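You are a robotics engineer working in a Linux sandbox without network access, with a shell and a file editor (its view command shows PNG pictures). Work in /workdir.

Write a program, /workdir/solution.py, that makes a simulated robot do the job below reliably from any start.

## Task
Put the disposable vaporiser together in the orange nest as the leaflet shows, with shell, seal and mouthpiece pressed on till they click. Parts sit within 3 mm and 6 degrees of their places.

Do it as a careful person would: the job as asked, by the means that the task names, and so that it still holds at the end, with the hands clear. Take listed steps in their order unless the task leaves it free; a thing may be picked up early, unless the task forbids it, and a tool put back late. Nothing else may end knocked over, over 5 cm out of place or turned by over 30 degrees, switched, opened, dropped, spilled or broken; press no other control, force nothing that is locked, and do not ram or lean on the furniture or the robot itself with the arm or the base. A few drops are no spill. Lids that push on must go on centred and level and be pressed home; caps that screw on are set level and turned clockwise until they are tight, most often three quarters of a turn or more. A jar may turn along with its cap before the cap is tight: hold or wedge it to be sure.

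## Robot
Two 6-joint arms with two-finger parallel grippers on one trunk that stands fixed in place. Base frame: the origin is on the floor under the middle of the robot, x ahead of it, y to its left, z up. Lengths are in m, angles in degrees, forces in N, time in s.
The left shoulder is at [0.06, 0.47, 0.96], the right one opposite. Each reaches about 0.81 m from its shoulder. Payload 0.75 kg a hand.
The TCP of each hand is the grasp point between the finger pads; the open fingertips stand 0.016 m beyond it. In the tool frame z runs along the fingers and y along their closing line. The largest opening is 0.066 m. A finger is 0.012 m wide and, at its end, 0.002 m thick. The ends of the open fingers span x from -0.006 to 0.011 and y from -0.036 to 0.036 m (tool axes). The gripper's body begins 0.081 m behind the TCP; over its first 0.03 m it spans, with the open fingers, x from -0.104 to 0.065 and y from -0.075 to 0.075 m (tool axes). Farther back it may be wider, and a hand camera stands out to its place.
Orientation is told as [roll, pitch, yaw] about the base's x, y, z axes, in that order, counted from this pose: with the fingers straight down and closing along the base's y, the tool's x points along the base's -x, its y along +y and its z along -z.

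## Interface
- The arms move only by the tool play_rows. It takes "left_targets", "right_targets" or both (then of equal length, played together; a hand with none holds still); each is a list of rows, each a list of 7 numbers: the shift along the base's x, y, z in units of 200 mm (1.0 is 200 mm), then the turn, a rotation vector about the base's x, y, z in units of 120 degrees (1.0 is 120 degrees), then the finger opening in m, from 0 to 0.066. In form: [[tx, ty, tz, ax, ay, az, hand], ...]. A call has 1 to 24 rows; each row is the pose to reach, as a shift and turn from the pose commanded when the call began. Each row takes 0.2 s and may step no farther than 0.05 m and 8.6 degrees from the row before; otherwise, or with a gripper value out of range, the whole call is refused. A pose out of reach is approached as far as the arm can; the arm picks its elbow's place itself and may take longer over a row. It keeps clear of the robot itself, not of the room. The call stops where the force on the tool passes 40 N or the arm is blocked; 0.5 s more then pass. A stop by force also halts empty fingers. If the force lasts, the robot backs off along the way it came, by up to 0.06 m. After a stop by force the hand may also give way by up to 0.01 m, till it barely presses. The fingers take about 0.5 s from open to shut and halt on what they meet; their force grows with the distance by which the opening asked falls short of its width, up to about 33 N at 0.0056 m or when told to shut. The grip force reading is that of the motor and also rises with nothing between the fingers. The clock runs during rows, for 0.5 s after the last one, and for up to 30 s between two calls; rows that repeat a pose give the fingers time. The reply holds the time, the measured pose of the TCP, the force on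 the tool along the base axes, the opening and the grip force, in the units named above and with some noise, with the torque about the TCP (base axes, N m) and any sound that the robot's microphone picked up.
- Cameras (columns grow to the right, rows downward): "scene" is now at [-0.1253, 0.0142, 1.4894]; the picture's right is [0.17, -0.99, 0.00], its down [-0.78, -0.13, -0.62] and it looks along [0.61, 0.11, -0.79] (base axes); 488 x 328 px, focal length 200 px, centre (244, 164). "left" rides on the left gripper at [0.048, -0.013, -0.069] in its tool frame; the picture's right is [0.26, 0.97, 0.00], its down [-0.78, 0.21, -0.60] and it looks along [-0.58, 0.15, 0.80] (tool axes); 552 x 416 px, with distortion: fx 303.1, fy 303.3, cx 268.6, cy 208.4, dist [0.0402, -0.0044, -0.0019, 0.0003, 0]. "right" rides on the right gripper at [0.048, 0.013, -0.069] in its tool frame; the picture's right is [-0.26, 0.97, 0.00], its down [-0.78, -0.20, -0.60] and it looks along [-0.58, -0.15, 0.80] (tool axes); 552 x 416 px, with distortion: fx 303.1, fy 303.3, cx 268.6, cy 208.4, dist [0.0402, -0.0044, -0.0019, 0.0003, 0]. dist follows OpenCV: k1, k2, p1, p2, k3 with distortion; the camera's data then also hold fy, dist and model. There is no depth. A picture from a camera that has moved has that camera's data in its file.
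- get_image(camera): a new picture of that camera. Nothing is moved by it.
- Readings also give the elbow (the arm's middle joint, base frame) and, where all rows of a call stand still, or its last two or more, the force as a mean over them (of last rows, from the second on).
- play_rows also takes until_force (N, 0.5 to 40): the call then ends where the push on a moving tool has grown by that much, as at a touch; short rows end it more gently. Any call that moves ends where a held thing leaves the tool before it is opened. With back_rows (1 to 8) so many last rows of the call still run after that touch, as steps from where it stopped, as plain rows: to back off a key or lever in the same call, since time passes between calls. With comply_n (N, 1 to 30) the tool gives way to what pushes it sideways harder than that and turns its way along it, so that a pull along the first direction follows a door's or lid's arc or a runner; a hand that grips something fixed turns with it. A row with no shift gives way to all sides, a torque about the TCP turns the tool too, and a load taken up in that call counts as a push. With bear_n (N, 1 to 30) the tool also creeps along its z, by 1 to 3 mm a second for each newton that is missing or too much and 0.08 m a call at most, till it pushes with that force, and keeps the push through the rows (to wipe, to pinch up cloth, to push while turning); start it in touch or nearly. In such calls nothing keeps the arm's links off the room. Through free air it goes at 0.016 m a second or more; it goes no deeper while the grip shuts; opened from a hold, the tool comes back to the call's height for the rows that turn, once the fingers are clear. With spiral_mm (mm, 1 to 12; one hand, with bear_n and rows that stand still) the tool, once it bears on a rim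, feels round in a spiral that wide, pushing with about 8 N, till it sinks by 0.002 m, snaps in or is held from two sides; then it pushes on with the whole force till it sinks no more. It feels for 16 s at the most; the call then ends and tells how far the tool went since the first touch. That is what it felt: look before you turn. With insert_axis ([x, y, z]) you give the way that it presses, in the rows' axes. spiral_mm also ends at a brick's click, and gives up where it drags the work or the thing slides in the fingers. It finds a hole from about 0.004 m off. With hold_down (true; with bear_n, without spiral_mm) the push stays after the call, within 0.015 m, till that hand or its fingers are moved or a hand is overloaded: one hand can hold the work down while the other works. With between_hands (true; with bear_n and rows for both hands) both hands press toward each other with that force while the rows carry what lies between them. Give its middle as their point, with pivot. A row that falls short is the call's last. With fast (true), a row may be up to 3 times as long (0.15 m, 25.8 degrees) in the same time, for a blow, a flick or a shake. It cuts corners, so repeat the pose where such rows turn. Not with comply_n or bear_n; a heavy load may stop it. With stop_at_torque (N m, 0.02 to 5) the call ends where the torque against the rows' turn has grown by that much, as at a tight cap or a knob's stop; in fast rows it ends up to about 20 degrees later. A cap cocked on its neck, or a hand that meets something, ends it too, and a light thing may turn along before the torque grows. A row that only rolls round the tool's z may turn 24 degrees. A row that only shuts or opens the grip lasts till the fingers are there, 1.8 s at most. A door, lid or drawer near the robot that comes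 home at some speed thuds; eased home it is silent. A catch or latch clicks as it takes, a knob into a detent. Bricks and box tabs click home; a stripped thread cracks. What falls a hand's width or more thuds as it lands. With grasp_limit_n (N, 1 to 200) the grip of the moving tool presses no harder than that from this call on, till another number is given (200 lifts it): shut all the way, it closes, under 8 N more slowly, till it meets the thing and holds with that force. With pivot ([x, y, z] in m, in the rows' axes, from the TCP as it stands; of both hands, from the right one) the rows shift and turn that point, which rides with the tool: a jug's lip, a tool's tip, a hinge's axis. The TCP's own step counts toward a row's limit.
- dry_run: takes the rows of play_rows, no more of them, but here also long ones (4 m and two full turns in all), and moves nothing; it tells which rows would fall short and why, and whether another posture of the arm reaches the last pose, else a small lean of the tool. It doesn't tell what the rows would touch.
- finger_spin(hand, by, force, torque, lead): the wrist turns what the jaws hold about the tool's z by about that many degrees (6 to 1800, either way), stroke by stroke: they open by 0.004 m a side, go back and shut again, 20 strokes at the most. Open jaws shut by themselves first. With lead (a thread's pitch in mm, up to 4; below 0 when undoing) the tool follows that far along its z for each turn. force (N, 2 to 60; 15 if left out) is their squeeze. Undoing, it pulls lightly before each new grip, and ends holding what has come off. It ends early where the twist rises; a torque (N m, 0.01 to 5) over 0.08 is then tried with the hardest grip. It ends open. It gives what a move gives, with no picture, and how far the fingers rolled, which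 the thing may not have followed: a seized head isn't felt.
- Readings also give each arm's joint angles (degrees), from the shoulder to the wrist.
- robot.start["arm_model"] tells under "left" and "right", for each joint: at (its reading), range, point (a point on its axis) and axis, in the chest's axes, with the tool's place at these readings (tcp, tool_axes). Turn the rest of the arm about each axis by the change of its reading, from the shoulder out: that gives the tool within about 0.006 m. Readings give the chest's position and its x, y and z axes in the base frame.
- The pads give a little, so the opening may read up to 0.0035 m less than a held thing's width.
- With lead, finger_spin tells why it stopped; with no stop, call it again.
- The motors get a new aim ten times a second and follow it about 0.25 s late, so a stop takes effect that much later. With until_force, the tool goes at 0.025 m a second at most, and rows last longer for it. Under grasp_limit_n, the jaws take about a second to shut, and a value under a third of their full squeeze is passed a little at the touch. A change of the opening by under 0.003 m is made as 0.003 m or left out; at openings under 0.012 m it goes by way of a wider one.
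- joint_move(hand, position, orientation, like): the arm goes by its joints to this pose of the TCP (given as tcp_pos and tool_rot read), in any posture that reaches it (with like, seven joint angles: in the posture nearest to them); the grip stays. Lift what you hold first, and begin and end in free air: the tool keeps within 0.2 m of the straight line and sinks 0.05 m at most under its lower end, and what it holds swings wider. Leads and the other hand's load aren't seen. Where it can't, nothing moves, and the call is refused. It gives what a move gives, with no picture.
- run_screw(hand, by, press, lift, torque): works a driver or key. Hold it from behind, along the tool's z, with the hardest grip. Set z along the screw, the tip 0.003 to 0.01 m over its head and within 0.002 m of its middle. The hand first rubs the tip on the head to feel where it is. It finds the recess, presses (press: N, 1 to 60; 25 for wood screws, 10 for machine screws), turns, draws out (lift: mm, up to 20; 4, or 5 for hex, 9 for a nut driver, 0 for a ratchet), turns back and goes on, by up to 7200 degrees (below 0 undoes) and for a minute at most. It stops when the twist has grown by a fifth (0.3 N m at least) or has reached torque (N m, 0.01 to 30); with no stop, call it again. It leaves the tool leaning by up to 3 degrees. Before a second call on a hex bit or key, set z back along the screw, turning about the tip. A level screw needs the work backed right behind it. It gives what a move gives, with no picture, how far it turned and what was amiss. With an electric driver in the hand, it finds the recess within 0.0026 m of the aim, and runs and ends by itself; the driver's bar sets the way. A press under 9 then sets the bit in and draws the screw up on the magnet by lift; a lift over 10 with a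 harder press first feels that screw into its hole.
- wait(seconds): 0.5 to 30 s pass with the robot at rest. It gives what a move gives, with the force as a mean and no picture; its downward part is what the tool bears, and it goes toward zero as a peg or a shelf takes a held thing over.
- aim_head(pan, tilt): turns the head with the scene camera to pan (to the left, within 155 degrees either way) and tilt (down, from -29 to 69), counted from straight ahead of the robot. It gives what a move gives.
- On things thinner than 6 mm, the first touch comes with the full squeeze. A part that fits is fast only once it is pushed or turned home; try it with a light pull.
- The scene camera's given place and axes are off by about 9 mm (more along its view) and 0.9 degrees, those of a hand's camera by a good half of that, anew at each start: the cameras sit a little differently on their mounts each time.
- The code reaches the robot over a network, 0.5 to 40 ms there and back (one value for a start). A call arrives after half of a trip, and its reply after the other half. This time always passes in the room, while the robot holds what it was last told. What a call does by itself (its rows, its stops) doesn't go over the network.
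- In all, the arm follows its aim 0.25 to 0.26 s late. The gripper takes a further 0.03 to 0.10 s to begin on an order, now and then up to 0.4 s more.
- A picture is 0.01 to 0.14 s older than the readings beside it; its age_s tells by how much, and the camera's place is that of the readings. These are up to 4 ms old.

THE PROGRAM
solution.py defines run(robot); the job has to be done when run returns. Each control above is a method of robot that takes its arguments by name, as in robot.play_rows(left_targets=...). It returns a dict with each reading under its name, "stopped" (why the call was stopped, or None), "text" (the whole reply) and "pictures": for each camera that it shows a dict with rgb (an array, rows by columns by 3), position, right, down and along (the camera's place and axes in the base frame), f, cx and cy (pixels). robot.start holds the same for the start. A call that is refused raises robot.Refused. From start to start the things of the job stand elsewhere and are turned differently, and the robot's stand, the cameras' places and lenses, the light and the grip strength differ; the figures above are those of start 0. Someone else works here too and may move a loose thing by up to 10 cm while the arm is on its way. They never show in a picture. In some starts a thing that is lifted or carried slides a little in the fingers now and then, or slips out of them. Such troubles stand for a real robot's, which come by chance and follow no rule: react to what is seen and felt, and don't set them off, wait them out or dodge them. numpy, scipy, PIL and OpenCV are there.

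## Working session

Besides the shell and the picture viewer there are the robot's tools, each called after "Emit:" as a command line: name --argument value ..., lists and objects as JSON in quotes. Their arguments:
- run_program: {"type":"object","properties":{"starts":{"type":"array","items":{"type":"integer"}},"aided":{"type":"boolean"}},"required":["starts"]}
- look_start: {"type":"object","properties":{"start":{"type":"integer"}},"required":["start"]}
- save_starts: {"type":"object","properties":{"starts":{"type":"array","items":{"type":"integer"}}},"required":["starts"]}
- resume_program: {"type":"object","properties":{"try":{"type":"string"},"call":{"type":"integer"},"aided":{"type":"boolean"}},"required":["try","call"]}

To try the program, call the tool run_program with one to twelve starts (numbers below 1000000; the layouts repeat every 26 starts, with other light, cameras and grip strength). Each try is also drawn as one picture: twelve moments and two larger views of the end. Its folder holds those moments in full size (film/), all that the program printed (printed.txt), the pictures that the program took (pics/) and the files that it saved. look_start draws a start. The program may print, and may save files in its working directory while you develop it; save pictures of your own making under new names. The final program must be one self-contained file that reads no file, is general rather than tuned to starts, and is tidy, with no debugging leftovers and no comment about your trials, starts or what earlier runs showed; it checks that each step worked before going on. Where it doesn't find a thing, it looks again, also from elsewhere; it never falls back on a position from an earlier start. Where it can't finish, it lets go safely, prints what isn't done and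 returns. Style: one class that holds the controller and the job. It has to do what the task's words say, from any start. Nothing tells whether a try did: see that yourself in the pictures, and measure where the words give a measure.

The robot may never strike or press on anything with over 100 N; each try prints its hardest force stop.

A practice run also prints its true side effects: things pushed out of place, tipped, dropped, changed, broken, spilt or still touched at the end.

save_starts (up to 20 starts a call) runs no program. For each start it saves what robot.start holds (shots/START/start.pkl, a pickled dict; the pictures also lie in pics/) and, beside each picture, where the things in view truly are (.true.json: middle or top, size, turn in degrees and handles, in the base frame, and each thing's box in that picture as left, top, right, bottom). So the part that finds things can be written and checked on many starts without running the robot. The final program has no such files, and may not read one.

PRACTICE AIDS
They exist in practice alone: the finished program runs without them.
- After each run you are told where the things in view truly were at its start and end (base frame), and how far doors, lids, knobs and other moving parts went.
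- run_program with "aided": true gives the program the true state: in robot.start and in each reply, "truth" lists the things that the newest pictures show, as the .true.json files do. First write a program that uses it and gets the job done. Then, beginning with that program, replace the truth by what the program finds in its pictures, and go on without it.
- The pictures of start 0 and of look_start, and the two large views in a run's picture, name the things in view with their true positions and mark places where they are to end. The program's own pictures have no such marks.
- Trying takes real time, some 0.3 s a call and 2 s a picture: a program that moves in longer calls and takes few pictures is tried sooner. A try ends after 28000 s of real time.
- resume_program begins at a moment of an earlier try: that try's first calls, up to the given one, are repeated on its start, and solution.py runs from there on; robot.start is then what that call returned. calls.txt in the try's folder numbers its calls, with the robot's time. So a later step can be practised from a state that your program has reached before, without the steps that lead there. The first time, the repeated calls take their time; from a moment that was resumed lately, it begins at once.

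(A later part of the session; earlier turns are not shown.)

```bash
cd /workdir; cat src/b_shapes.py src/c_vision.py
```

```text
# ---------------------------------------------------------------- shapes, given in millimetres

BENCH, DARK, WHITE, TEAL, YELLOW, ORANGE, ANY = range(7)


def outline(x, y, z, radius=0., at=(0, 0)):
    """A level rectangle of half sizes x and y, with round corners if a radius is given."""
    angle = (np.arange(4)[:, None] + (np.linspace(0, 1, 5) if radius else .5)) * np.pi / 2
    u = np.array([[1], [-1], [-1], [1]]) * (x - radius) + radius * np.cos(angle)
    v = np.array([[1], [1], [-1], [-1]]) * (y - radius) + radius * np.sin(angle)
    return np.c_[u.ravel() + at[0], v.ravel() + at[1], np.full(u.size, z)]


def oval(x, y, z, power=2., at=(0, 0), corners=16):
    angle = np.arange(corners) * 2 * np.pi / corners
    unit = np.c_[np.cos(angle), np.sin(angle)]
    return np.c_[np.sign(unit) * np.abs(unit) ** (2 / power) * [x, y] + at, np.full(corners, z)]


def loft(rings, colours, tube=False):
    """A solid through the rings as (corners, triangles, their colours); a tube has no lids."""
    n, count, corners = len(rings[0]), len(rings), np.vstack(rings)
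    colours = list(colours) if np.ndim(colours) else [colours] * count
    i, faces, paint = np.arange(n), [], []
    j = (i + 1) % n
    for k in range(count - (not tube)):
        a, b = k * n, (k + 1) % count * n
        faces += [np.c_[a + i, a + j, b + j], np.c_[a + i, b + j, b + i]]
        paint += [colours[k]] * 2 * n
    if not tube:
        last, hub = (count - 1) * n, np.full(n, count * n)
        corners = np.vstack([corners, rings[0].mean(0), rings[-1].mean(0)])
        faces += [np.c_[j, i, hub], np.c_[last + i, last + j, hub + 1]]
        paint += [colours[0]] * n + [colours[-1]] * n
    faces = np.vstack(faces)
    return corners, faces if np.linalg.det(corners[faces]).sum() > 0 else faces[:, ::-1], paint


def build(solids, origin=0.):
    """One mesh in metres, with the edges that can show in a picture."""
    first = np.cumsum([0] + [len(solid[0]) for solid in solids])
    corners = (np.vstack([solid[0] for solid in solids]) - [0, 0, origin]) * MM
    faces = np.vstack([solid[1] + k for solid, k in zip(solids, first)])
    colours = np.concatenate([solid[2] for solid in solids])
    a, b, c = np.moveaxis(corners[faces], 1, 0)
    normals = np.cross(b - a, c - a)
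    normals /= norm(normals, axis=1, keepdims=True) + 1e-18
    beside = {}
    for face, triangle in enumerate(faces.tolist()):
        for k in range(3):
            beside.setdefault(tuple(sorted((triangle[k], triangle[k - 1]))), []).append(face)
    ends, sides = np.array(list(beside)), np.array(list(beside.values()))
    flatness = (normals[sides[:, 0]] * normals[sides[:, 1]]).sum(1)
    border = colours[sides[:, 0]] != colours[sides[:, 1]]
    keep = (flatness < .99999) | border
    return Record(corners=corners, faces=faces, colours=colours, normals=normals,
                  ends=ends[keep], sides=sides[keep], sharp=((flatness < .82) | border)[keep])


def fixture_mesh():
    """The nest and, beside it, the core's holder."""
    holder = (-10, 130)
    solids = [loft([outline(24.8, 51.7, z) for z in (3.8, 6)], [ANY, WHITE]),
              loft([outline(14.9, 37.8, z, at=holder) for z in (2, 3.9)], [ANY, WHITE]),
              loft([outline(x, y, z, at=holder) for x, y, z in
                    [(14, 21.9, 3.9), (14, 21.9, 24), (8.4, 14.8, 24), (8.4, 14.8, 6)]], WHITE)]
    for side in (-1, 1):
        solids.append(loft([outline(20, 4.8 - cut, z, at=(0, side * (25.2 + cut)))
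                            for cut, z in [(0, 6), (0, 22), (1, 24)]], ORANGE))
        solids += [loft([outline(3.5 - cut, 5.2, z, at=(front * (16.4 + cut), side * 15.2))
                         for cut, z in [(0, 6), (0, 22), (1, 24)]], ORANGE) for front in (-1, 1)]
        solids.append(loft([oval(4, 4, z, at=(0, 45 * side)) for z in (6, 8.8)], ANY))
        solids.append(loft([oval(4, 4, z, at=(holder[0], holder[1] + 31 * side)) for z in (3.9, 6.6)], ANY))
    return build(solids)


def finger_section(z):
    """Least and greatest x and y of a finger at height z of the tool, y counted from the pad."""
    back = 18.1 - z
    return -1.43 - .357 * back, 8.55 + .2 * back, .0975 * back, 1.74 + .438 * back


def finger_mesh(gap):
    solids = []
    for side in (-1, 1):
        sections = [(finger_section(z), z) for z in (18.1, -22, -60)]
        solids.append(loft([outline((x1 - x0) / 2, (y1 - y0) / 2, z,
                                    at=((x0 + x1) / 2, side * (gap / MM + y0 + y1) / 2))
                            for (x0, x1, y0, y1), z in sections], DARK))
    return build(solids)


def walls(*rings):
    return [outline(x, y, z, radius) for x, y, radius, z in rings]


MESHES = {
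    'fixture': fixture_mesh(),
    'end cap': build([loft(walls(
        (20, 12.25, 8.7, 0), (20, 12.25, 8.7, 5.9), (17.65, 9.73, 6.6, 5.9), (17.65, 9.73, 6.6, 14.6),
        (17.3, 9.4, 6.3, 16), (14.2, 7.6, 3.3, 16), (14.2, 7.6, 3.3, 6)), DARK)], 8),
    'core': build([
        loft(walls((14, 7.5, 2, 0), (14, 7.5, 2, 38)), DARK),
        loft([oval(15.85, 9.1, z, 2.7, corners=28) for z in (38, 41.5)], WHITE),
        loft([oval(15.85 - cut, 9.2 - cut, z, 2.7, corners=28) for cut, z in [(0, 41.5), (0, 69.8), (.5, 70.3)]],
             YELLOW),
        loft([oval(1, 1, z, corners=8) for z in (70.3, 80)], WHITE)], 40),
    'shell': build([loft(walls(*[(20, 12.4, 8.8, z) for z in (0, 68, 73, 78)],
                               *[(18.8, 11.2, 7.6, z) for z in (78, 0)]),
                         [TEAL, WHITE, TEAL, TEAL, TEAL, TEAL], tube=True)], 39),
    'seal': build([
        loft(walls(*[(17.5 - cut, 10 - cut, 6.45 - cut, z) for cut, z in
                     [(2.1, 0), (0, 3.1), (0, 5), (2.3, 8.1), (0, 11.2), (0, 11.9), (1, 17.3)]]), WHITE),
        loft([oval(r, r, z) for r, z in [(4.8, 17.3), (4.8, 21), (2.4, 21), (2.4, 17.4)]],
             [WHITE, WHITE, DARK, DARK])], 10.5),
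    'mouthpiece': build([loft(walls(
        (18.6, 10.9, 7.3, 13), (18.6, 10.9, 7.3, 0), (20, 12.35, 8.7, 0), (20, 12.55, 8.7, 15.8),
        (19.06, 10.8, 6.8, 18.3), (11.9, 6.2, 5.4, 25.8), (11, 4.75, 4.3, 35.25), (10.5, 4.3, 3.8, 36)), DARK)], 18),
}


# ---------------------------------------------------------------- pictures
# A scene maps names to (mesh, pose in the camera's frame).

def develop(shot, tint):
    """Undistort a picture and tell for each pixel how well it matches each colour."""
    f, (height, width) = shot['f'], shot['rgb'].shape[:2]
    lens = np.array([[f, 0, shot['cx']], [0, shot.get('fy', f), shot['cy']], [0, 0, 1]])
    ideal = np.array([[f, 0, shot['cx']], [0, f, shot['cy']], [0, 0, 1]])
    maps = cv2.initUndistortRectifyMap(lens, np.array(shot.get('dist', np.zeros(5)), float), None, ideal,
                                       (width, height), cv2.CV_32FC1)
    rgb = cv2.remap(shot['rgb'] / np.float32(tint), *maps, cv2.INTER_CUBIC, borderMode=cv2.BORDER_REPLICATE)
    rgb = cv2.GaussianBlur(rgb.clip(0, 250), (0, 0), .7)
    red, blue = (np.log((rgb[..., k] + 6) / (rgb[..., 1] + 6)) for k in (0, 2))
    bright = rgb.max(2)

    def over(value, limit, softness):
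        return .5 + .5 * np.tanh((value - limit) / softness)

    grey = over(red, -.2, .08) * over(.22, red, .06) * over(blue, -.25, .08)
    teal = over(-.25, red, .12) * over(blue, -.02, .035)
    match = [over(-.17, red, .08) * (1 - teal), grey * over(105, bright, 30), grey * over(bright, 80, 24), teal,
             over(red, -.12, .08) * over(.26, red, .06) * over(-.24, blue, .08),
             over(red, .22, .06) * over(-.3 * red, blue, .08), np.full_like(red, .5)]
    return Record(f=f, centre=ideal[:2, 2], size=np.array([width, height]), rgb=rgb, match=np.float32(match))


def project(picture, points):
    return points[..., :2] / np.maximum(points[..., 2:], MM) * picture.f + picture.centre


def rays(picture, pixels):
    return np.c_[(pixels - picture.centre) / picture.f, np.ones(len(pixels))]


def cast(scene, directions):
    """Depth, name, colour and surface normal of what each ray meets first."""
    low, high = directions[:, :2].min(0), directions[:, :2].max(0)
    planes, names, colours, normals = [], [], [], []
    for name, (mesh, pose) in scene.items():
        t = carry(pose, mesh.corners)[mesh.faces]
        flat = t[..., :2] / np.maximum(t[..., 2:], MM)
        sides = np.cross(t[:, [1, 2, 0]], t[:, [2, 0, 1]])
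        volume = (sides[:, 0] * t[:, 0]).sum(1)
        k = (volume < -1e-13) & (flat.max(1) > low).all(1) & (flat.min(1) < high).all(1) & (t[..., Z].max(1) > 0)
        planes.append(sides[k] / volume[k, None, None])
        names += [name] * k.sum()
        colours.append(mesh.colours[k])
        normals.append(mesh.normals[k] @ pose[:3, :3].T)
    planes, directions = np.float32(np.concatenate(planes + [np.zeros((1, 3, 3))])), np.float32(directions.T)
    a, b, c = (planes[:, k] @ directions for k in range(3))
    nearness = np.where((a >= 0) & (b >= 0) & (c >= 0), a + b + c, 0)
    nearness[-1] = 1e-3
    hit = nearness.argmax(0)
    return (1 / nearness[hit, np.arange(len(hit))], np.array(names + ['bench'])[hit],
            np.concatenate(colours + [[BENCH]])[hit], np.vstack(normals + [np.zeros(3)])[hit])


def visible_edges(picture, scene, name, up):
    """Points on those edges of a body that ought to show, with the colours on their two sides."""
    mesh, pose = scene[name]
    corners = carry(pose, mesh.corners)
    facing = (((mesh.normals @ pose[:3, :3].T) * corners[mesh.faces[:, 0]]).sum(1) < 0)[mesh.sides]
    ends = corners[mesh.ends[(facing[:, 0] != facing[:, 1]) | (mesh.sharp & facing[:, 0])]]
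    ends = ends[ends[..., Z].min(1) > .01]
    along = np.diff(project(picture, ends), axis=1)[:, 0]
    length = norm(along, axis=1) + 1e-9
    marks = np.arange(1, length.sum(), np.clip(length.sum() / 500, 2, 6))
    edge = np.searchsorted(np.cumsum(length), marks)
    rest = ((np.cumsum(length)[edge] - marks) / length[edge])[:, None]
    weights = np.c_[rest, 1 - rest] / ends[edge, :, Z]
    points = (ends[edge] * weights[..., None]).sum(1) / weights.sum(1, keepdims=True)
    pixels, across = project(picture, points), (along / length[:, None])[edge, ::-1] * [1, -1]
    inside = (pixels > 4).all(1) & (pixels < picture.size - 5).all(1)
    if inside.sum() < 20:
        return None
    points, pixels, across = points[inside], pixels[inside], across[inside]
    probes = np.vstack([pixels + step * across for step in (-2.2, -.3, 0, .3, 2.2)])
    depth, names, colour, normal = cast(scene, rays(picture, probes))
    depth, names, colour, light = (value.reshape(5, -1) for value in (depth, names, colour, normal @ up))
    fold = light[3] - light[1]
    shaded = (np.abs(fold) > .25) & (np.abs(light[0] - light[1]) < .25) & (np.abs(light[3] - light[4]) < .25)
    k = ((depth[1:4].max(0) > points[:, Z] - .4 * MM) & (depth[2] > points[:, Z] - .6 * MM)
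         & (names[[1, 3]] == name).any(0) & (colour[0] == colour[1]) & (colour[3] == colour[4])
         & ((colour[0] != colour[4]) | shaded))
    if name == 'fingers':
        k &= (carry(inv(pose), points)[:, Z] > -18 * MM) & (colour[0] != colour[4])
    if k.sum() < 20:
        return None
    points, across = points[k], across[k]
    pull = np.c_[across, -(across * points[:, :2]).sum(1) / points[:, Z]] * picture.f / points[:, 2:]
    return Record(pixels=pixels[k], across=across, before=colour[0, k], after=colour[4, k], fold=fold[k],
                  rate=np.c_[pull, np.cross(points - pose[:3, 3], pull)])


def edge_candidates(picture, edges, radius):
    """For each edge point, the offsets and merits of the best steps in the picture across it."""
    def read(image, pixels):
        return cv2.remap(image, np.float32(pixels), None, cv2.INTER_LINEAR, borderMode=cv2.BORDER_REPLICATE)

    offsets = np.arange(-radius - 2, radius + 2.1, .5)
    line = edges.pixels[:, None] + offsets[:, None] * edges.across[:, None]
    along = edges.across[:, None, ::-1] * [1, -1]
    profile = np.mean([read(picture.rgb, line + k * along) for k in (-1.2, 0, 1.2)], 0)
    change = profile[:, 4:-2] - profile[:, 2:-4]
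    slope = norm(change, axis=2)
    left, here, right = slope[:, :-2], slope[:, 1:-1], slope[:, 2:]
    peak = (here > left) & (here >= right)
    offsets = offsets[4:-4] + peak * .25 * (left - right) / np.minimum(left - 2 * here + right, -1e-6)
    match, point = np.array([read(layer, line) for layer in picture.match]), np.arange(len(line))
    agree = (match[edges.before, point, :-8] + .12) * (match[edges.after, point, 8:] + .12)
    plain = (edges.before == edges.after)[:, None]
    agree *= ~plain | (change[:, 1:-1].sum(2) * edges.fold[:, None] > 0)
    here = here * np.where(plain & (edges.before == DARK)[:, None], 2, 1)
    merit = peak * np.clip((here - 1.5) / 9, 0, 1) * np.minimum(2 * agree, 1) * (1 - .4 * np.exp(-here / 25))
    best = np.argsort(-merit, axis=1)[:, :5]
    return np.take_along_axis(offsets, best, 1), np.take_along_axis(merit, best, 1)


def paint(picture, scene):
    """The colour that each pixel ought to have."""
    triangles, colours = [], []
    for mesh, pose in scene.values():
        t = carry(pose, mesh.corners)[mesh.faces]
        k = (((mesh.normals @ pose[:3, :3].T) * t[:, 0]).sum(1) < 0) & (t[..., Z].min(1) > .005)
        triangles.append(t[k])
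        colours.append(mesh.colours[k])
    triangles, colours = np.concatenate(triangles), np.concatenate(colours)
    pixels = np.int32(np.round(project(picture, triangles) * 16))
    image = np.zeros(picture.size[::-1], np.uint8)
    for k in np.lexsort((-norm(triangles.mean(1), axis=1), colours == ORANGE)):
        cv2.fillConvexPoly(image, pixels[k], int(colours[k]), shift=4)
    return image


def slide(picture, scene, name, radius):
    """The shift in pixels at which a body's colours fit the picture best, and how well."""
    colours = paint(picture, {name: scene[name]})
    near = cv2.dilate(np.uint8(colours > 0), np.ones((9, 9), np.uint8))
    x, y, width, height = cv2.boundingRect(near)
    if not width:
        return np.zeros(2), 0.
    hidden = np.zeros_like(near, bool) if name == 'fingers' else paint(picture, {'fingers': scene['fingers']}) > 0
    colours, near, score = colours[y:y + height, x:x + width], near[y:y + height, x:x + width] > 0, 0
    for colour in np.unique(colours):
        layer = picture.match[colour] if colour else 1 - picture.match[colours[near & (colours > 0)].max()]
        layer = np.pad(np.where(hidden, .4, layer), radius, constant_values=.4)
        score += cv2.matchTemplate(np.float32(layer[y:y + height + 2 * radius, x:x + width + 2 * radius]),
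                                   np.float32(near & (colours == colour)), cv2.TM_CCORR)
    row, column = np.unravel_index(score.argmax(), score.shape)
    return np.array([column, row]) - radius, score.max() / near.sum()


def fit(picture, scene, name, covariance, up):
    """Fit a body's edges to the picture, near its pose in the scene. None if it is out of sight."""
    mesh, expected = scene[name]
    prior, step, random = inv(covariance), np.zeros(6), np.random.default_rng(0)
    edges = visible_edges(picture, scene, name, up)
    if edges is None:
        return None
    stages = [(14, (4, 3, 2, 2, 1.5), 50), (8, (2.5, 2, 1.5, 1, 1), 25), (4, (1.5, 1, 1), 8), (3, (1, .8, .8), 1)]
    blur = np.mean((edges.rate @ covariance * edges.rate).sum(1)) ** .5
    if blur > 4:
        moved, _ = slide(picture, scene, name, int(min(4 * blur, 110)))
        step = np.linalg.solve(edges.rate.T @ edges.rate / 50 + prior, edges.rate.T @ edges.across @ moved / 50)
        stages.insert(0, (28, (8, 6, 4, 3, 2, 2), 80))
    for radius, widths, tries in stages:
        edges = visible_edges(picture, {**scene, name: (mesh, nudge(expected, step))}, name, up)
        if edges is None:
            return None
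        offsets, merits = edge_candidates(picture, edges, radius)
        rate, trust = edges.rate, 1.2 * min(1, 200 / len(offsets))
        scatter = inv(prior + rate.T @ rate / len(rate) / (radius / 5) ** 2)
        moves = random.normal(size=(tries, 6)) @ np.linalg.cholesky(scatter).T
        moves[0] = 0
        for width in widths:
            misses = offsets - (moves @ rate.T)[..., None]
            support = merits * np.exp(-.5 * (misses / width) ** 2)
            misses = np.take_along_axis(misses, support.argmax(2)[..., None], 2)[..., 0]
            support = support.max(2)
            weights = trust * support / width ** 2
            score = trust * support.sum(1) - .5 * ((step + moves) @ prior * (step + moves)).sum(1)
            information = rate.T * weights[:, None] @ rate
            gradient = weights * misses @ rate - (step + moves) @ prior
            moves += np.linalg.solve(information + prior, gradient[..., None])[..., 0]
        step = step + moves[score.argmax()]
    contrast = edges.before != edges.after
    noise = inv(information[0] + np.diag(spread(200, 200) ** -2))
    return Record(pose=nudge(expected, step), beyond=noise @ prior @ step, noise=noise, points=int(contrast.sum()),
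                  quality=(support[0] > .2)[contrast].sum() / max(contrast.sum(), 20),
                  surprise=(step @ prior @ step) ** .5)
```

```bash
cd /workdir; cat src/d_station.py src/e_job.py
```

```text
# ---------------------------------------------------------------- the station and the parts

def box(x, y, z):
    """A box from its extents in millimetres, as (pose, half sizes)."""
    extent = np.array([x, y, z]) * MM
    return shift(*extent.mean(1)), np.diff(extent)[:, 0] / 2


FURNITURE = [box((86, 280), (0, 138), (0, 50)), box((76, 286), (-10, 147), (50, 88)),     # reject bin
             box((66, 260), (-388, -60), (0, 66)), box((80, 260), (-370, -80), (66, 94)),   # control panel
             box((255, 420), (-400, 150), (0, 450)),                                        # display, leaflet
             box((55, 240), (-620, -422), (0, 94)),                                         # tester
             box((200, 400), (185, 585), (0, 235))]                                         # drawers
ROBOT_DECK = box((-300, 192), (-700, 700), (790, 845))      # in the robot's frame
BENCH_FRONT = -200 * MM
FIXTURE = [box((-25, 25), (-52, 52), (0, 8)), box((-25, 5), (92, 168), (0, 6)), box((-24, 4), (108, 152), (0, 24))]
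FIXTURE += [box(x, side * np.array(y)[::side], (0, 24)) for side in (-1, 1)
            for x, y in [((-20, 20), (20.4, 30)), ((-20, -12.9), (10, 20.4)), ((12.9, 20), (10, 20.4))]]
ACROSS = spin(Z, -90 * DEG)
CORE_IN_HOLDER = shift(-10 * MM, 130 * MM, 46 * MM) @ ACROSS


def part(colour, size, foot, entry, tilts, grips):
    """A part that sits foot over the bench when home, after sliding down by entry.

    It can rest at the tilts. A grip is (closing axis, width there, x and z of the spot, how far
    the fingertips reach past the spot); the hand may come to it from any side.
    """
    grasps, widths = [], []
    for (axis, width, x, z, past), lean, flip in product(grips, range(0, 360, 10), (0, np.pi)):
        grasps.append(shift(x * MM, 0, (z - size[Z] / 2) * MM) @ spin(Z, (axis == X) * np.pi / 2)
                      @ spin(Y, lean * DEG) @ TOOL_DOWN @ spin(Z, flip) @ shift(-2 * MM, 0, (past - 17) * MM))
        widths.append(width * MM)
    return Record(colour=colour, half=np.array(size) * MM / 2, entry=entry * MM, tilts=tilts,
                  seat=shift(z=(foot + size[Z] / 2) * MM) @ ACROSS, grasps=np.array(grasps), widths=np.array(widths))


PARTS = {
    'end cap': part(DARK, (40, 24.5, 16), 6, 18, (0,), [(Y, 19.5, x, 13, 5) for x in (-3, 0, 3)]),
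    'core': part(YELLOW, (32, 18.4, 80), 12, 10, (0, 87), [(Y, 18.4, 0, 59, 10), (X, 31.7, 0, 56, 4)]),
    'shell': part(TEAL, (40, 24.8, 78), 12, 80, (90,), [(X, 40, 0, 60, 5), (X, 40, 0, 39, 7), (Y, 24.8, 0, 66, 10)]),
    'seal': part(WHITE, (35, 20, 21), 82, 10, (0,), [(Y, 20, 0, 14, 4), (X, 35, 0, 14, 4)]),
    'mouthpiece': part(DARK, (40, 25, 36), 90, 13, (113,), [(X, 40, 0, 9, 5), (Y, 25, 0, 11, 6)]),
}


def resting(name, tilt, x=0., y=0., yaw=0.):
    """A part's pose on the bench."""
    lean = spin(X, tilt * DEG)
    return shift(x, y, -carry(lean, MESHES[name].corners)[:, Z].min()) @ spin(Z, yaw) @ lean


def hand_points(gap):
    """Points on the hand in the tool frame, and the room that each needs."""
    points = []
    for z in (18, 14, 10, 6, 1, -5, -12, -20, -30, -42, -55, -68):
        x0, x1, y0, y1 = finger_section(max(z, -35))
        x0, y1 = min(x0, -6), min(y1, 24)
        points += [(x, side * (gap / MM / 2 + y), z, max(0, -z - 5) / 15) for side in (-1, 1)
                   for x in np.linspace(x0, x1, 3) for y in (y0, y1)]
    points += [(x, y, z, 6) for x in np.linspace(-104, 65, 7) for y in np.linspace(-75, 75, 6) for z in (-81, -111)]
    points += [(x, y, -58, 6) for x in (38, 62) for y in (-30, 0, 30)]
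    points += [(0, 0, z, 50) for z in (-150, -200)]
    points = np.array(points) * MM
    return points[:, :3], points[:, 3]


def box_points(half):
    return np.array(list(product(*[(-h, 0, h) for h in half])))


def clearance(points, room, boxes):
    """The least free distance of each set of points from the bench and the boxes."""
    free = points[..., Z]
    for pose, half in boxes:
        beyond = np.abs(carry(inv(pose), points)) - half
        free = np.minimum(free, norm(np.maximum(beyond, 0), axis=-1) + np.minimum(beyond.max(-1), 0))
    return (free - room).min(-1)


# ---------------------------------------------------------------- the job

WIDE_OPEN = .066
PARKED = np.array([12, -22, 118, 0, 84, 12]) * DEG
ON_BENCH = spread(np.array([6, 6, 2]), np.array([3, 3, 8]))
ARM_ERRORS = {'zero': np.full(6, 2 * DEG), 'sag': np.array([0, .1, .2, .8, .8, .8]) * DEG + 1e-6,
              'base': spread(5, .5), 'drift': spread(.6, .2), 'mount': spread(4, np.array([.35, .35, .5]))}


Stuck = type('Stuck', (Exception,), {})


class VaporiserJob:
    def __init__(self, robot):
        self.robot, self.reading = robot, robot.start
        self.arms = {hand: Record(command=None, aim=None, trend=np.zeros(6), grip=WIDE_OPEN, tint=np.ones(3),
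                                  looked_from=np.zeros(6)) for hand in SIDE}
        keys = [*product(SIDE, ARM_ERRORS), 'station', *PARTS]
        self.slot = {key: slice(6 * k, 6 * k + 6) for k, key in enumerate(keys)}
        self.state, self.covariance = np.zeros(6 * len(keys)), np.zeros((6 * len(keys),) * 2)
        for hand, kind in product(SIDE, ARM_ERRORS):
            self.restart((hand, kind), ARM_ERRORS[kind])
        self.anchor = {'station': shift(.47, .03, .76)}
        self.holder, self.working, self.home = {}, None, []

    # ---- what is believed

    def restart(self, key, deviations):
        slot = self.slot[key]
        self.state[slot] = self.covariance[slot] = self.covariance[:, slot] = 0
        self.covariance[slot, slot] = np.diag(deviations ** 2)

    def believe(self, name, pose, deviations, holder=None):
        """Take a part to be at this pose, in the station's frame or in that of its holder."""
        self.anchor[name], self.holder[name] = pose, holder
        self.restart(name, deviations)

    def doubt(self, key, deviations):
        self.covariance[self.slot[key], self.slot[key]] += np.diag(deviations ** 2)

    def local(self, name, state=None):
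        return nudge(self.anchor[name], (self.state if state is None else state)[..., self.slot[name]])

    def read_joints(self, hand):
        pose = shift(*self.reading[f'{hand}_tcp_pos'])
        pose[:3, :3] = Rotation.from_euler('xyz', self.reading[f'{hand}_tool_rot'], degrees=True).as_matrix()
        return joints_for(hand, inv(SHOULDER[hand]) @ pose @ TOOL_DOWN)

    def tool(self, hand, q=None, state=None):
        """Where the tool truly is when the joints read q."""
        q, state = self.read_joints(hand) if q is None else q, self.state if state is None else state
        zero, sag, base, drift = (state[..., self.slot[hand, kind]] for kind in ('zero', 'sag', 'base', 'drift'))
        reached = links(hand, q + zero + sag * gravity_torques(hand, q))[-1]
        return nudge(inv(self.local('station', state)) @ nudge(SHOULDER[hand], base) @ reached, drift)

    def joints(self, hand, pose):
        """What the joints have to read for the tool to be truly at this pose."""
        q = joints_for(hand, inv(SHOULDER[hand]) @ self.local('station') @ pose)
        for _ in range(3):
            q = joints_for(hand, links(hand, q)[-1] @ inv(self.tool(hand, q)) @ pose)
        return q

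    def mount(self, hand, state=None):
        return nudge(MOUNT[hand], (self.state if state is None else state)[..., self.slot[hand, 'mount']])

    def camera(self, hand, state=None):
        return self.tool(hand, state=state) @ self.mount(hand, state)

    def where(self, name, state=None):
        holder = self.holder[name]
        return self.tool(holder, state=state) @ self.local(name, state) if holder else self.local(name, state)

    def in_view(self, hand, name, state=None):
        if name == 'fingers':
            return inv(self.mount(hand, state))
        return inv(self.camera(hand, state)) @ (np.eye(4) if name == 'fixture' else self.where(name, state))

    def sensitivity(self, hand, name, state):
        """How a body's pose in the camera's frame changes with each number of the state."""
        poses = self.in_view(hand, name, np.vstack([state, state + 1e-6 * np.eye(len(state))]))
        return between(poses[0], poses[1:]).T / 1e-6

    # ---- seeing

    def snap(self, hand):
        arm, q, slot = self.arms[hand], self.read_joints(hand), self.slot[hand, 'drift']
        kept = .98 * np.exp(-norm(q - arm.looked_from))
        arm.looked_from = q
        self.state[slot] *= kept
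        self.covariance[slot] *= kept
        self.covariance[:, slot] *= kept
        self.doubt((hand, 'drift'), ARM_ERRORS['drift'] * (1 - kept ** 2) ** .5)
        return develop(self.robot.get_image(camera=hand)['pictures'][hand], arm.tint)

    def scene(self, hand):
        meshes = {**MESHES, 'fingers': finger_mesh(self.reading[f'{hand}_finger_gap'])}
        return {name: (meshes[name], self.in_view(hand, name)) for name in ('fingers', 'fixture', *self.holder)}

    def match(self, hand, picture, name):
        rate = self.sensitivity(hand, name, self.state)
        covariance = rate @ self.covariance @ rate.T + np.diag(spread(.15, .1) ** 2)
        return fit(picture, self.scene(hand), name, covariance, self.camera(hand)[Z, :3])

    def learn(self, hand, name, found):
        """Iterated Kalman update from one fit."""
        state, noise = self.state, found.noise + np.diag(spread(.1, .1 if name == 'fixture' else .3) ** 2)
        for _ in range(3):
            rate = self.sensitivity(hand, name, state)
            gain = self.covariance @ rate.T @ inv(rate @ self.covariance @ rate.T + noise)
            miss = between(self.in_view(hand, name, state), found.pose) + found.beyond
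            state = self.state + gain @ (miss + rate @ (state - self.state))
        keep = np.eye(len(state)) - gain @ rate
        self.state, self.covariance = state, keep @ self.covariance @ keep.T + gain @ noise @ gain.T

    def measure(self, hand, picture, name):
        found = self.match(hand, picture, name)
        good = found is not None and found.quality > .55 and found.surprise < 7
        if good:
            self.learn(hand, name, found)
        return good

    def look(self, hand, *names):
        """Take a picture and tell whether all the named bodies are where they were expected."""
        picture = self.snap(hand)
        seen = {name: self.measure(hand, picture, name) for name in dict.fromkeys(('fixture', *names))}
        return all(seen[name] for name in names)

    # ---- moving

    def play(self, hand, commands, **options):
        """Run through joint commands; returns why the robot stopped, or None."""
        arm, path = self.arms[hand], []
        for last, q in zip([arm.command, *commands], commands):
            step = between(*links(hand, np.array([last, q]))[-1])
            count = int(max(norm(step[:3]) / .04, norm(step[3:]) / (7.5 * DEG))) + 1
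            path += list(np.linspace(last, q, count + 1)[1:])
        for first in range(0, len(path), 24):
            chunk = np.array(path[first:first + 24])
            steps = between(links(hand, arm.command)[-1], links(hand, chunk)[-1]) / spread(200, 120)
            rows = np.c_[steps, np.full(len(chunk), arm.grip)].tolist()
            self.reading = self.robot.play_rows(**{f'{hand}_targets': rows}, **options)
            arm.command = chunk[-1]
            if self.reading['stopped']:
                arm.command = arm.aim = self.read_joints(hand)
                return self.reading['stopped']
        return None

    def follow(self, hand, path, **options):
        """Make the joints pass through these readings, leading each by its friction."""
        arm, commands = self.arms[hand], []
        for q in path:
            trend = np.clip(arm.trend + (q - arm.aim) / (.03 * DEG), -1, 1)
            middle, half = joint_play(hand, q)
            if np.abs(trend - arm.trend).max() > .5:
                commands.append(arm.aim - middle + trend * half)
            commands.append(q - middle + trend * half)
            arm.aim, arm.trend = q, trend
        return self.play(hand, commands + commands[-1:] * 2, **options)

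    def jump(self, hand, q):
        """A move by the joints, after which the commanded pose is known exactly."""
        arm, pose = self.arms[hand], SHOULDER[hand] @ links(hand, q)[-1]
        angles = Rotation.from_matrix((pose @ TOOL_DOWN)[:3, :3]).as_euler('xyz', degrees=True)
        self.reading = self.robot.joint_move(hand=hand, position=pose[:3, 3].tolist(), orientation=angles.tolist(),
                                             like=np.insert(q / DEG, 2, 0).tolist())
        arm.command, arm.aim = q, self.read_joints(hand)

    def glide(self, hand, pose, stride=8 * MM, **options):
        """Go straight to a pose."""
        start = self.tool(hand, self.arms[hand].aim)
        step = between(start, pose)
        count = int(max(norm(step[:3]) / stride, norm(step[3:]) / (4 * DEG))) + 1
        path = self.joints(hand, nudge(start, np.linspace(0, 1, count + 1)[1:, None] * step))
        return self.follow(hand, path, **options)

    def settle(self, hand, pose, tolerance, tries=4):
        """Trim the aim till the tool is at the pose; height counts less."""
        for _ in range(tries):
            miss = between(self.tool(hand), pose)
            if norm(miss[:3] * [1, 1, .35]) < tolerance and norm(miss[3:]) < DEG:
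                break
            self.glide(hand, nudge(self.tool(hand, self.arms[hand].aim), .7 * miss))

    def set_grip(self, hand, gap, **options):
        arm = self.arms[hand]
        arm.grip = float(np.clip(gap, 0, WIDE_OPEN))
        self.play(hand, [arm.command] * 3, **options)

    def obstacles(self, *skipped):
        deck = (inv(self.local('station')) @ ROBOT_DECK[0], ROBOT_DECK[1])
        return FURNITURE + FIXTURE + [deck] + [(self.where(name), PARTS[name].half) for name in self.holder
                                               if name not in skipped and not self.holder[name]]

    def held(self, hand):
        return next((name for name, holder in self.holder.items() if holder == hand), None)

    def room_for(self, hand, poses):
        """The clearance of the hand, as it is now and with what it holds, at these tool poses."""
        points, room = hand_points(self.reading[f'{hand}_finger_gap'])
        name = self.held(hand)
        if name:
            load = carry(self.local(name), box_points(PARTS[name].half))
            points, room = np.vstack([points, load]), np.r_[room, np.full(len(load), 2 * MM)]
        return clearance(carry(poses, points), room, self.obstacles())

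    def travel(self, hand, goal):
        """Go to the joint readings goal, raising the arm on the way as far as it takes to stay clear."""
        if self.working not in (None, hand):
            self.park(self.working)
        self.working, start, routes = hand, self.arms[hand].aim, []
        for lift in np.array([0, 3, 6, 10, 15, 22]) * DEG:
            raised = np.array([0, -lift, 0, 0, 0, 0])
            corners = [start, start + raised, goal + raised, goal] if lift else [start, goal]
            path = np.vstack([np.linspace(a, b, int(norm((b - a) * [3, 3, 2.5, 1, 1.3, 1]) / (9 * DEG)) + 2)[1:]
                              for a, b in zip(corners, corners[1:])])
            room = self.room_for(hand, self.tool(hand, np.vstack([start, path])))
            away = np.minimum(np.arange(len(room)), np.arange(len(room))[::-1])
            wanted = np.minimum(min(room[0], room[-1]) - MM + 4 * MM * away, 30 * MM)
            routes.append((min((room - wanted).min(), 0), -lift, path))
            if routes[-1][0] == 0:
                break
        return self.follow(hand, max(routes, key=lambda route: route[:2])[2])

    def park(self, hand):
        self.travel(hand, PARKED)
        self.working = None

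    def view(self, hand, target, distance, toward=(0, 0, -1), yaw=None):
        """Aim the hand's camera at a point from as near to the given direction as the arm allows."""
        lean, heading, roll = np.reshape(np.meshgrid([0, 12, 24, 36, 48], range(0, 360, 30), range(0, 360, 30)),
                                         (3, -1)) * DEG
        turns = spin(Z, heading) @ spin(Y, lean) @ spin(Z, roll - heading) @ TOOL_DOWN
        focus = self.mount(hand) @ shift(0, -.24 * distance, .97 * distance)
        poses = shift(*target) @ turns @ shift(*-focus[:3, 3])
        sight = (target - (poses @ self.mount(hand))[:, :3, 3]) / distance
        q = self.joints(hand, poses)
        cost = np.arccos(sight @ toward / norm(toward) * .999) + .08 * norm(q - self.arms[hand].aim, axis=1)
        if yaw is not None:
            cost += 1 - np.cos(roll - yaw)
        cost[(joint_margin(q) < 4 * DEG) | (self.room_for(hand, poses) < 25 * MM)] = np.inf
        if cost.min() == np.inf:
            return False
        self.travel(hand, q[cost.argmin()])
        return True
```

```bash
cd /workdir; cat src/f_find.py dev.py solution.py mk.sh ed.py
```

```text
    # ---- finding things

    def blobs(self, hand, picture, mask, least, most):
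        """Where the patches of a mask lie on the bench, if their areas in square millimetres fit."""
        camera = self.camera(hand)
        _, _, stats, middles = cv2.connectedComponentsWithStats(np.uint8(mask))
        sight = rays(picture, middles) @ camera[:3, :3].T
        depth = (12 * MM - camera[Z, 3]) / np.minimum(sight[:, Z], -.1)
        area = stats[:, cv2.CC_STAT_AREA] * (depth / picture.f / MM) ** 2
        return [camera[:3, 3] + depth[k] * sight[k] for k in np.argsort(-area) if k and least < area[k] < most]

    def find_station(self, hand):
        """Find the orange nest, which fixes the station's frame."""
        guess = self.anchor['station']
        for x, y, distance in [(0, 0, .32), (-.05, .12, .34), (0, -.1, .34), (-.05, 0, .26), (0, .2, .3)]:
            if not self.view(hand, np.array([x, y, 0]), distance):
                continue
            picture = self.snap(hand)
            orange = cv2.morphologyEx(np.uint8(picture.match[ORANGE] > .5), cv2.MORPH_CLOSE, np.ones((29, 29)))
            for spot, yaw in product(self.blobs(hand, picture, orange, 300, 6000)[:4], (0, -12, 12)):
                self.anchor['station'] = guess @ shift(*spot[:2]) @ spin(Z, yaw * DEG)
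                self.restart('station', spread(np.array([8, 8, 1]), np.array([.2, .2, 3])))
                if self.measure(hand, picture, 'fixture'):
                    return
            self.anchor['station'] = guess
        raise Stuck('the nest was not found')

    def calibrate(self, hand):
        """Learn an arm's errors by looking at the fixture from several sides."""
        side, seen = SIDE[hand], 0
        for distance, x, y, yaw in [(.26, 0, .3, 0), (.2, 0, 0, 90), (.2, .7, .2, 0), (.19, .3, .8, -70),
                                    (.17, .5, .5, 60), (.17, 0, .2, 150), (.2, .2, 1.2, 90), (.22, 1.2, 0, -30)]:
            if self.view(hand, np.array([0, .03, .01]), distance, (x, y * side, -1), yaw * side * DEG):
                seen += self.look(hand, 'fixture', 'fingers')
        if seen < 3:
            raise Stuck(f'the {hand} camera could not make out the nest')

    def identify(self, hand, picture, spot, names):
        """Which of the named parts lies at a spot, and how: (score, name, pose), or None."""
        camera, scene, guesses, fits = self.camera(hand), self.scene(hand), [], []
        scene = {name: body for name, body in scene.items() if name not in names}
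        for name in names:
            for tilt in PARTS[name].tilts:
                for yaw in range(0, 360 if tilt % 180 else 180, 15):
                    pose = inv(camera) @ resting(name, tilt, *spot[:2], yaw * DEG)
                    moved, score = slide(picture, {**scene, name: (MESHES[name], pose)}, name, 16)
                    sight = rays(picture, project(picture, pose[None, :3, 3]) + moved)[0]
                    pose[:3, 3] = sight * (camera[Z, :3] @ pose[:3, 3]) / (camera[Z, :3] @ sight)
                    guesses.append((score, name, tilt, yaw, pose))
        axes = np.kron(np.eye(2), camera[:3, :3])
        covariance = axes.T @ np.diag(spread(np.array([1.5, 1.5, 2]), np.array([3, 3, 7])) ** 2) @ axes
        while guesses and len(fits) < 4:
            score, name, tilt, yaw, pose = max(guesses, key=lambda guess: guess[0])
            guesses = [g for g in guesses if g[1:3] != (name, tilt) or np.cos((g[3] - yaw) * DEG) < .8]
            if score < .6:
                break
            found = fit(picture, {**scene, name: (MESHES[name], pose)}, name, covariance, camera[Z, :3])
            if found is None or found.points < 30 or found.quality < .65:
                fits.append((0, name, pose))
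                continue
            _, score = slide(picture, {**scene, name: (MESHES[name], found.pose)}, name, 1)
            fits.append((found.quality + 2 * score - .02 * found.surprise, name, camera @ found.pose))
        best = max(fits, key=lambda entry: entry[0], default=(0,))
        return best if best[0] else None

    def scan(self, hand, wanted):
        """Take a picture and look in it for the wanted parts."""
        picture = self.snap(hand)
        self.measure(hand, picture, 'fixture')
        known = cv2.dilate(paint(picture, self.scene(hand)), np.ones((7, 7))) > 0
        for colour in {PARTS[name].colour for name in wanted}:
            alike = [name for name in PARTS if PARTS[name].colour == colour and name not in self.home]
            mask = cv2.morphologyEx(np.uint8((picture.match[colour] > .5) & ~known), cv2.MORPH_OPEN, np.ones((5, 5)))
            for spot in self.blobs(hand, picture, mask, 250, 6000):
                if spot[X] < BENCH_FRONT - 15 * MM or clearance(spot[None], 0, FURNITURE) < 0:
                    continue
                best = self.identify(hand, picture, spot, alike)
                if best and best[1] in wanted and best[1] not in self.holder:
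                    self.believe(best[1], best[2], ON_BENCH)
                    if not self.measure(hand, picture, best[1]):
                        del self.holder[best[1]]

    def nearer_hand(self, point):
        return 'left' if carry(self.local('station'), np.array([point]))[0, Y] > -.02 else 'right'

    def search(self, names, near=None):
        """Look over the bench till the parts are found, starting near a point if one is given."""
        for name in names:
            self.holder.pop(name, None)
        spots = [np.array([x, y, 0]) for y in (.24, .08, -.08, -.24, -.38, .38) for x in (-.13, .03)]
        if near is not None:
            near = near * [1, 1, 0]
            spots = [near] + sorted(spots, key=lambda spot: norm(spot - near))
        for (distance, toward), spot in product([(.26, (0, 0, -1)), (.2, (.4, .3, -1)), (.22, (.1, -.5, -1))], spots):
            wanted = [name for name in names if name not in self.holder]
            if not wanted:
                return
            hand = self.nearer_hand(spot)
            if self.view(hand, spot, distance, toward):
                self.scan(hand, wanted)
        missing = [name for name in names if name not in self.holder]
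        if missing:
            raise Stuck(f'the {missing[0]} was not found')

    def prepare(self):
        for hand in SIDE:
            self.jump(hand, self.read_joints(hand))
        for hand in SIDE:
            self.park(hand)
        for hand in SIDE:
            picture = self.snap(hand)
            self.measure(hand, picture, 'fingers')
            grey = picture.rgb[cv2.erode(paint(picture, {'fingers': self.scene(hand)['fingers']}), np.ones((15, 15))) > 0]
            tint = np.median((grey + 1) / (grey.mean(1, keepdims=True) + 1), 0)
            self.arms[hand].tint = np.clip(tint, .88, 1.12) ** .7
        self.find_station('left')
        self.believe('core', CORE_IN_HOLDER, spread(.5, .7))
        for hand in reversed(SIDE):
            self.calibrate(hand)
        self.search([name for name in PARTS if name != 'core'])
"""development wrapper: logs overlays and states"""
import sys,os,pickle,time,copy
sys.path.insert(0,'/workdir')
import vape
from vape import *
np.set_printoptions(precision=2,suppress=True,linewidth=200)
U=1/spread(1,1)
NAMES={'end cap':'end cap','core':'filled core','shell':'teal shell','seal':'top seal','mouthpiece':'mouthpiece'}
def overlay(job,hand,pic,names,sc=2,scene=None,gamma=.7,boxes=()):
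    im=cv2.resize(np.uint8(255*(pic.rgb[:,:,::-1].clip(0,255)/255)**gamma),None,fx=sc,fy=sc,interpolation=cv2.INTER_CUBIC)
    scene=scene or job.scene(hand); cam=job.camera(hand)
    for n in names:
        if n not in scene: continue
        e=visible_edges(pic,scene,n,cam[2,:3])
        if e is None: continue
        for p in (e.pixels+.5)*sc-.5: cv2.circle(im,(int(p[0]*4+.5),int(p[1]*4+.5)),3,(255,0,255),-1,cv2.LINE_AA,2)
    for T,h in boxes:
        c=np.array(list(product(*[(-a,a) for a in h]))); P=carry(inv(cam)@T,c)
        for i in range(8):
            for b in(1,2,4):
                if i&b: continue
                L=np.linspace(P[i],P[i|b],40); L=L[L[:,2]>.03]
                if len(L)>1: cv2.polylines(im,[np.int32(project(pic,L)*sc)],False,(0,255,255),1,cv2.LINE_AA)
    return im
class Tap:
    def __init__(s,r): s.r=r; s.start=r.start; s.Refused=getattr(r,'Refused',Exception); s.shot=None; s.truth={}; s.n=0; s.note(r.start)
    def note(s,rep):
        t=rep.get('truth') or []
        for q in (t.get('things',[]) if isinstance(t,dict) else t): s.truth[q['name']]=q
    def __getattr__(s,k):
        f=getattr(s.r,k)
        def g(**kw):
            rep=f(**kw); s.n+=1; s.note(rep)
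            if k=='get_image': s.shot=rep['pictures'][kw['camera']]
            elif rep.get('stopped') or any(w in rep['text'].lower() for w in('sound','click','thud','heard','hear ','short')): print('  [call %d %s]'%(s.n,k),rep.get('stopped'),'|',' / '.join(l for l in rep['text'].split('\n') if not l.startswith(('left_','right_','chest','head pan')))[:400])
            return rep
        return g
class Dev(VaporiserJob):
    verbose=True
    def __init__(s,robot):
        super().__init__(Tap(robot)); s.log=[]; s.events=[]; os.makedirs('dbg',exist_ok=True)
    def mem(s): return copy.deepcopy({k:({a:b for a,b in v.items() if a not in('pictures','arm_model','truth')} if k=='reading' else v) for k,v in s.__dict__.items() if k not in('robot','log','events')})
    def snap(s,hand):
        p=super().snap(hand); s.k=getattr(s,'k',-1)+1
        pickle.dump(dict(hand=hand,shot={**s.robot.shot,'rgb':cv2.imencode('.png',s.robot.shot['rgb'])[1]},mem=s.mem(),truth=s.robot.truth,call=s.robot.n),open('dbg/%03d.pkl'%s.k,'wb')); return p
    def match(s,hand,picture,name):
        f=super().match(hand,picture,name); s.last=f
        if f is not None: f.step=between(s.in_view(hand,name),f.pose)
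        return f
    def measure(s,hand,picture,name):
        ok=super().measure(hand,picture,name); f=s.last
        if f is not None:
            s.events.append(dict(k=s.k,hand=hand,name=name,ok=ok,fit=f,q=s.read_joints(hand)))
            if s.verbose: print('  pic%d c%d %s %-10s %s n%d q%.2f s%.1f'%(s.k,s.robot.n,hand[0],name,'ok ' if ok else 'BAD',f.points,f.quality,f.surprise),f.step*U)
        return ok
    def true(s,name):
        t=s.robot.truth[NAMES[name]]; return shift(*t['centre'])@spin(Z,t['yaw']*DEG)@spin(X,t['tilt']*DEG)
    def save(s): pickle.dump(s.events,open('events.pkl','wb'))
def load(run,k):
    import glob
    d=pickle.load(open(glob.glob('/workdir/runs/'+('%03d_*'%run if isinstance(run,int) else '%03d_start%d'%run))[0]+'/dbg/%03d.pkl'%k,'rb')); j=VaporiserJob.__new__(VaporiserJob); j.__dict__.update(d['mem']); j.truth=d['truth']
    shot={**d['shot'],'rgb':cv2.imdecode(d['shot']['rgb'],1)}; j.shot=shot
    return j,d['hand'],develop(shot,j.arms[d['hand']].tint)
def grid(ims,cols):
    h=max(i.shape[0] for i in ims); w=max(i.shape[1] for i in ims); S=np.zeros(((len(ims)+cols-1)//cols*h,cols*w,3),np.uint8)
    for k,i in enumerate(ims): r,c=divmod(k,cols); S[r*h:r*h+i.shape[0],c*w:c*w+i.shape[1]]=i
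    return S
def report(j):
    for n in j.holder:
        if NAMES[n] not in j.robot.truth: continue
        T=j.true(n); E=j.local('station')@j.where(n); c=j.robot.core0 if hasattr(j.robot,'core0') else None
        T=inv(j.true_station)@T; d=min((between(T@spin(Z,a),j.where(n)) for a in(0,np.pi)),key=lambda d:norm(d[3:])); print('   ERR',n,d*U)
import sys
sys.path.insert(0,'/workdir')
from dev import *
def run(robot):
    j=Dev(robot); t0=time.time(); j.verbose=False
    core=j.true('core')[:3,3]; j.true_station=shift(core[0]+.01,core[1]-.13,.76)
    try: j.prepare()
    except Stuck as e: print('STUCK',e)
    print([(e['k'],e['name'],round(float(e['fit'].quality),2)) for e in j.events if not e['ok']]); report(j)
    j.save(); print(j.k,time.time()-t0,j.reading['clock'])
#!/bin/bash
cd /workdir && cat src/[a-z]_*.py > vape.py && python -c "import vape"
def rep(f,a,b,n=1):
    f='/workdir/src/'+f if not f.startswith('/') else f
    s=open(f).read(); assert s.count(a)>=1,('missing',a[:60]); assert n==0 or s.count(a)==n,('count',s.count(a),a[:60]); open(f,'w').write(s.replace(a,b))
def span(f,a,b,new):
    f='/workdir/src/'+f if not f.startswith('/') else f
    s=open(f).read(); i=s.index(a); k=s.index(b,i+1) if b else len(s); open(f,'w').write(s[:i]+new+s[k:])
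```

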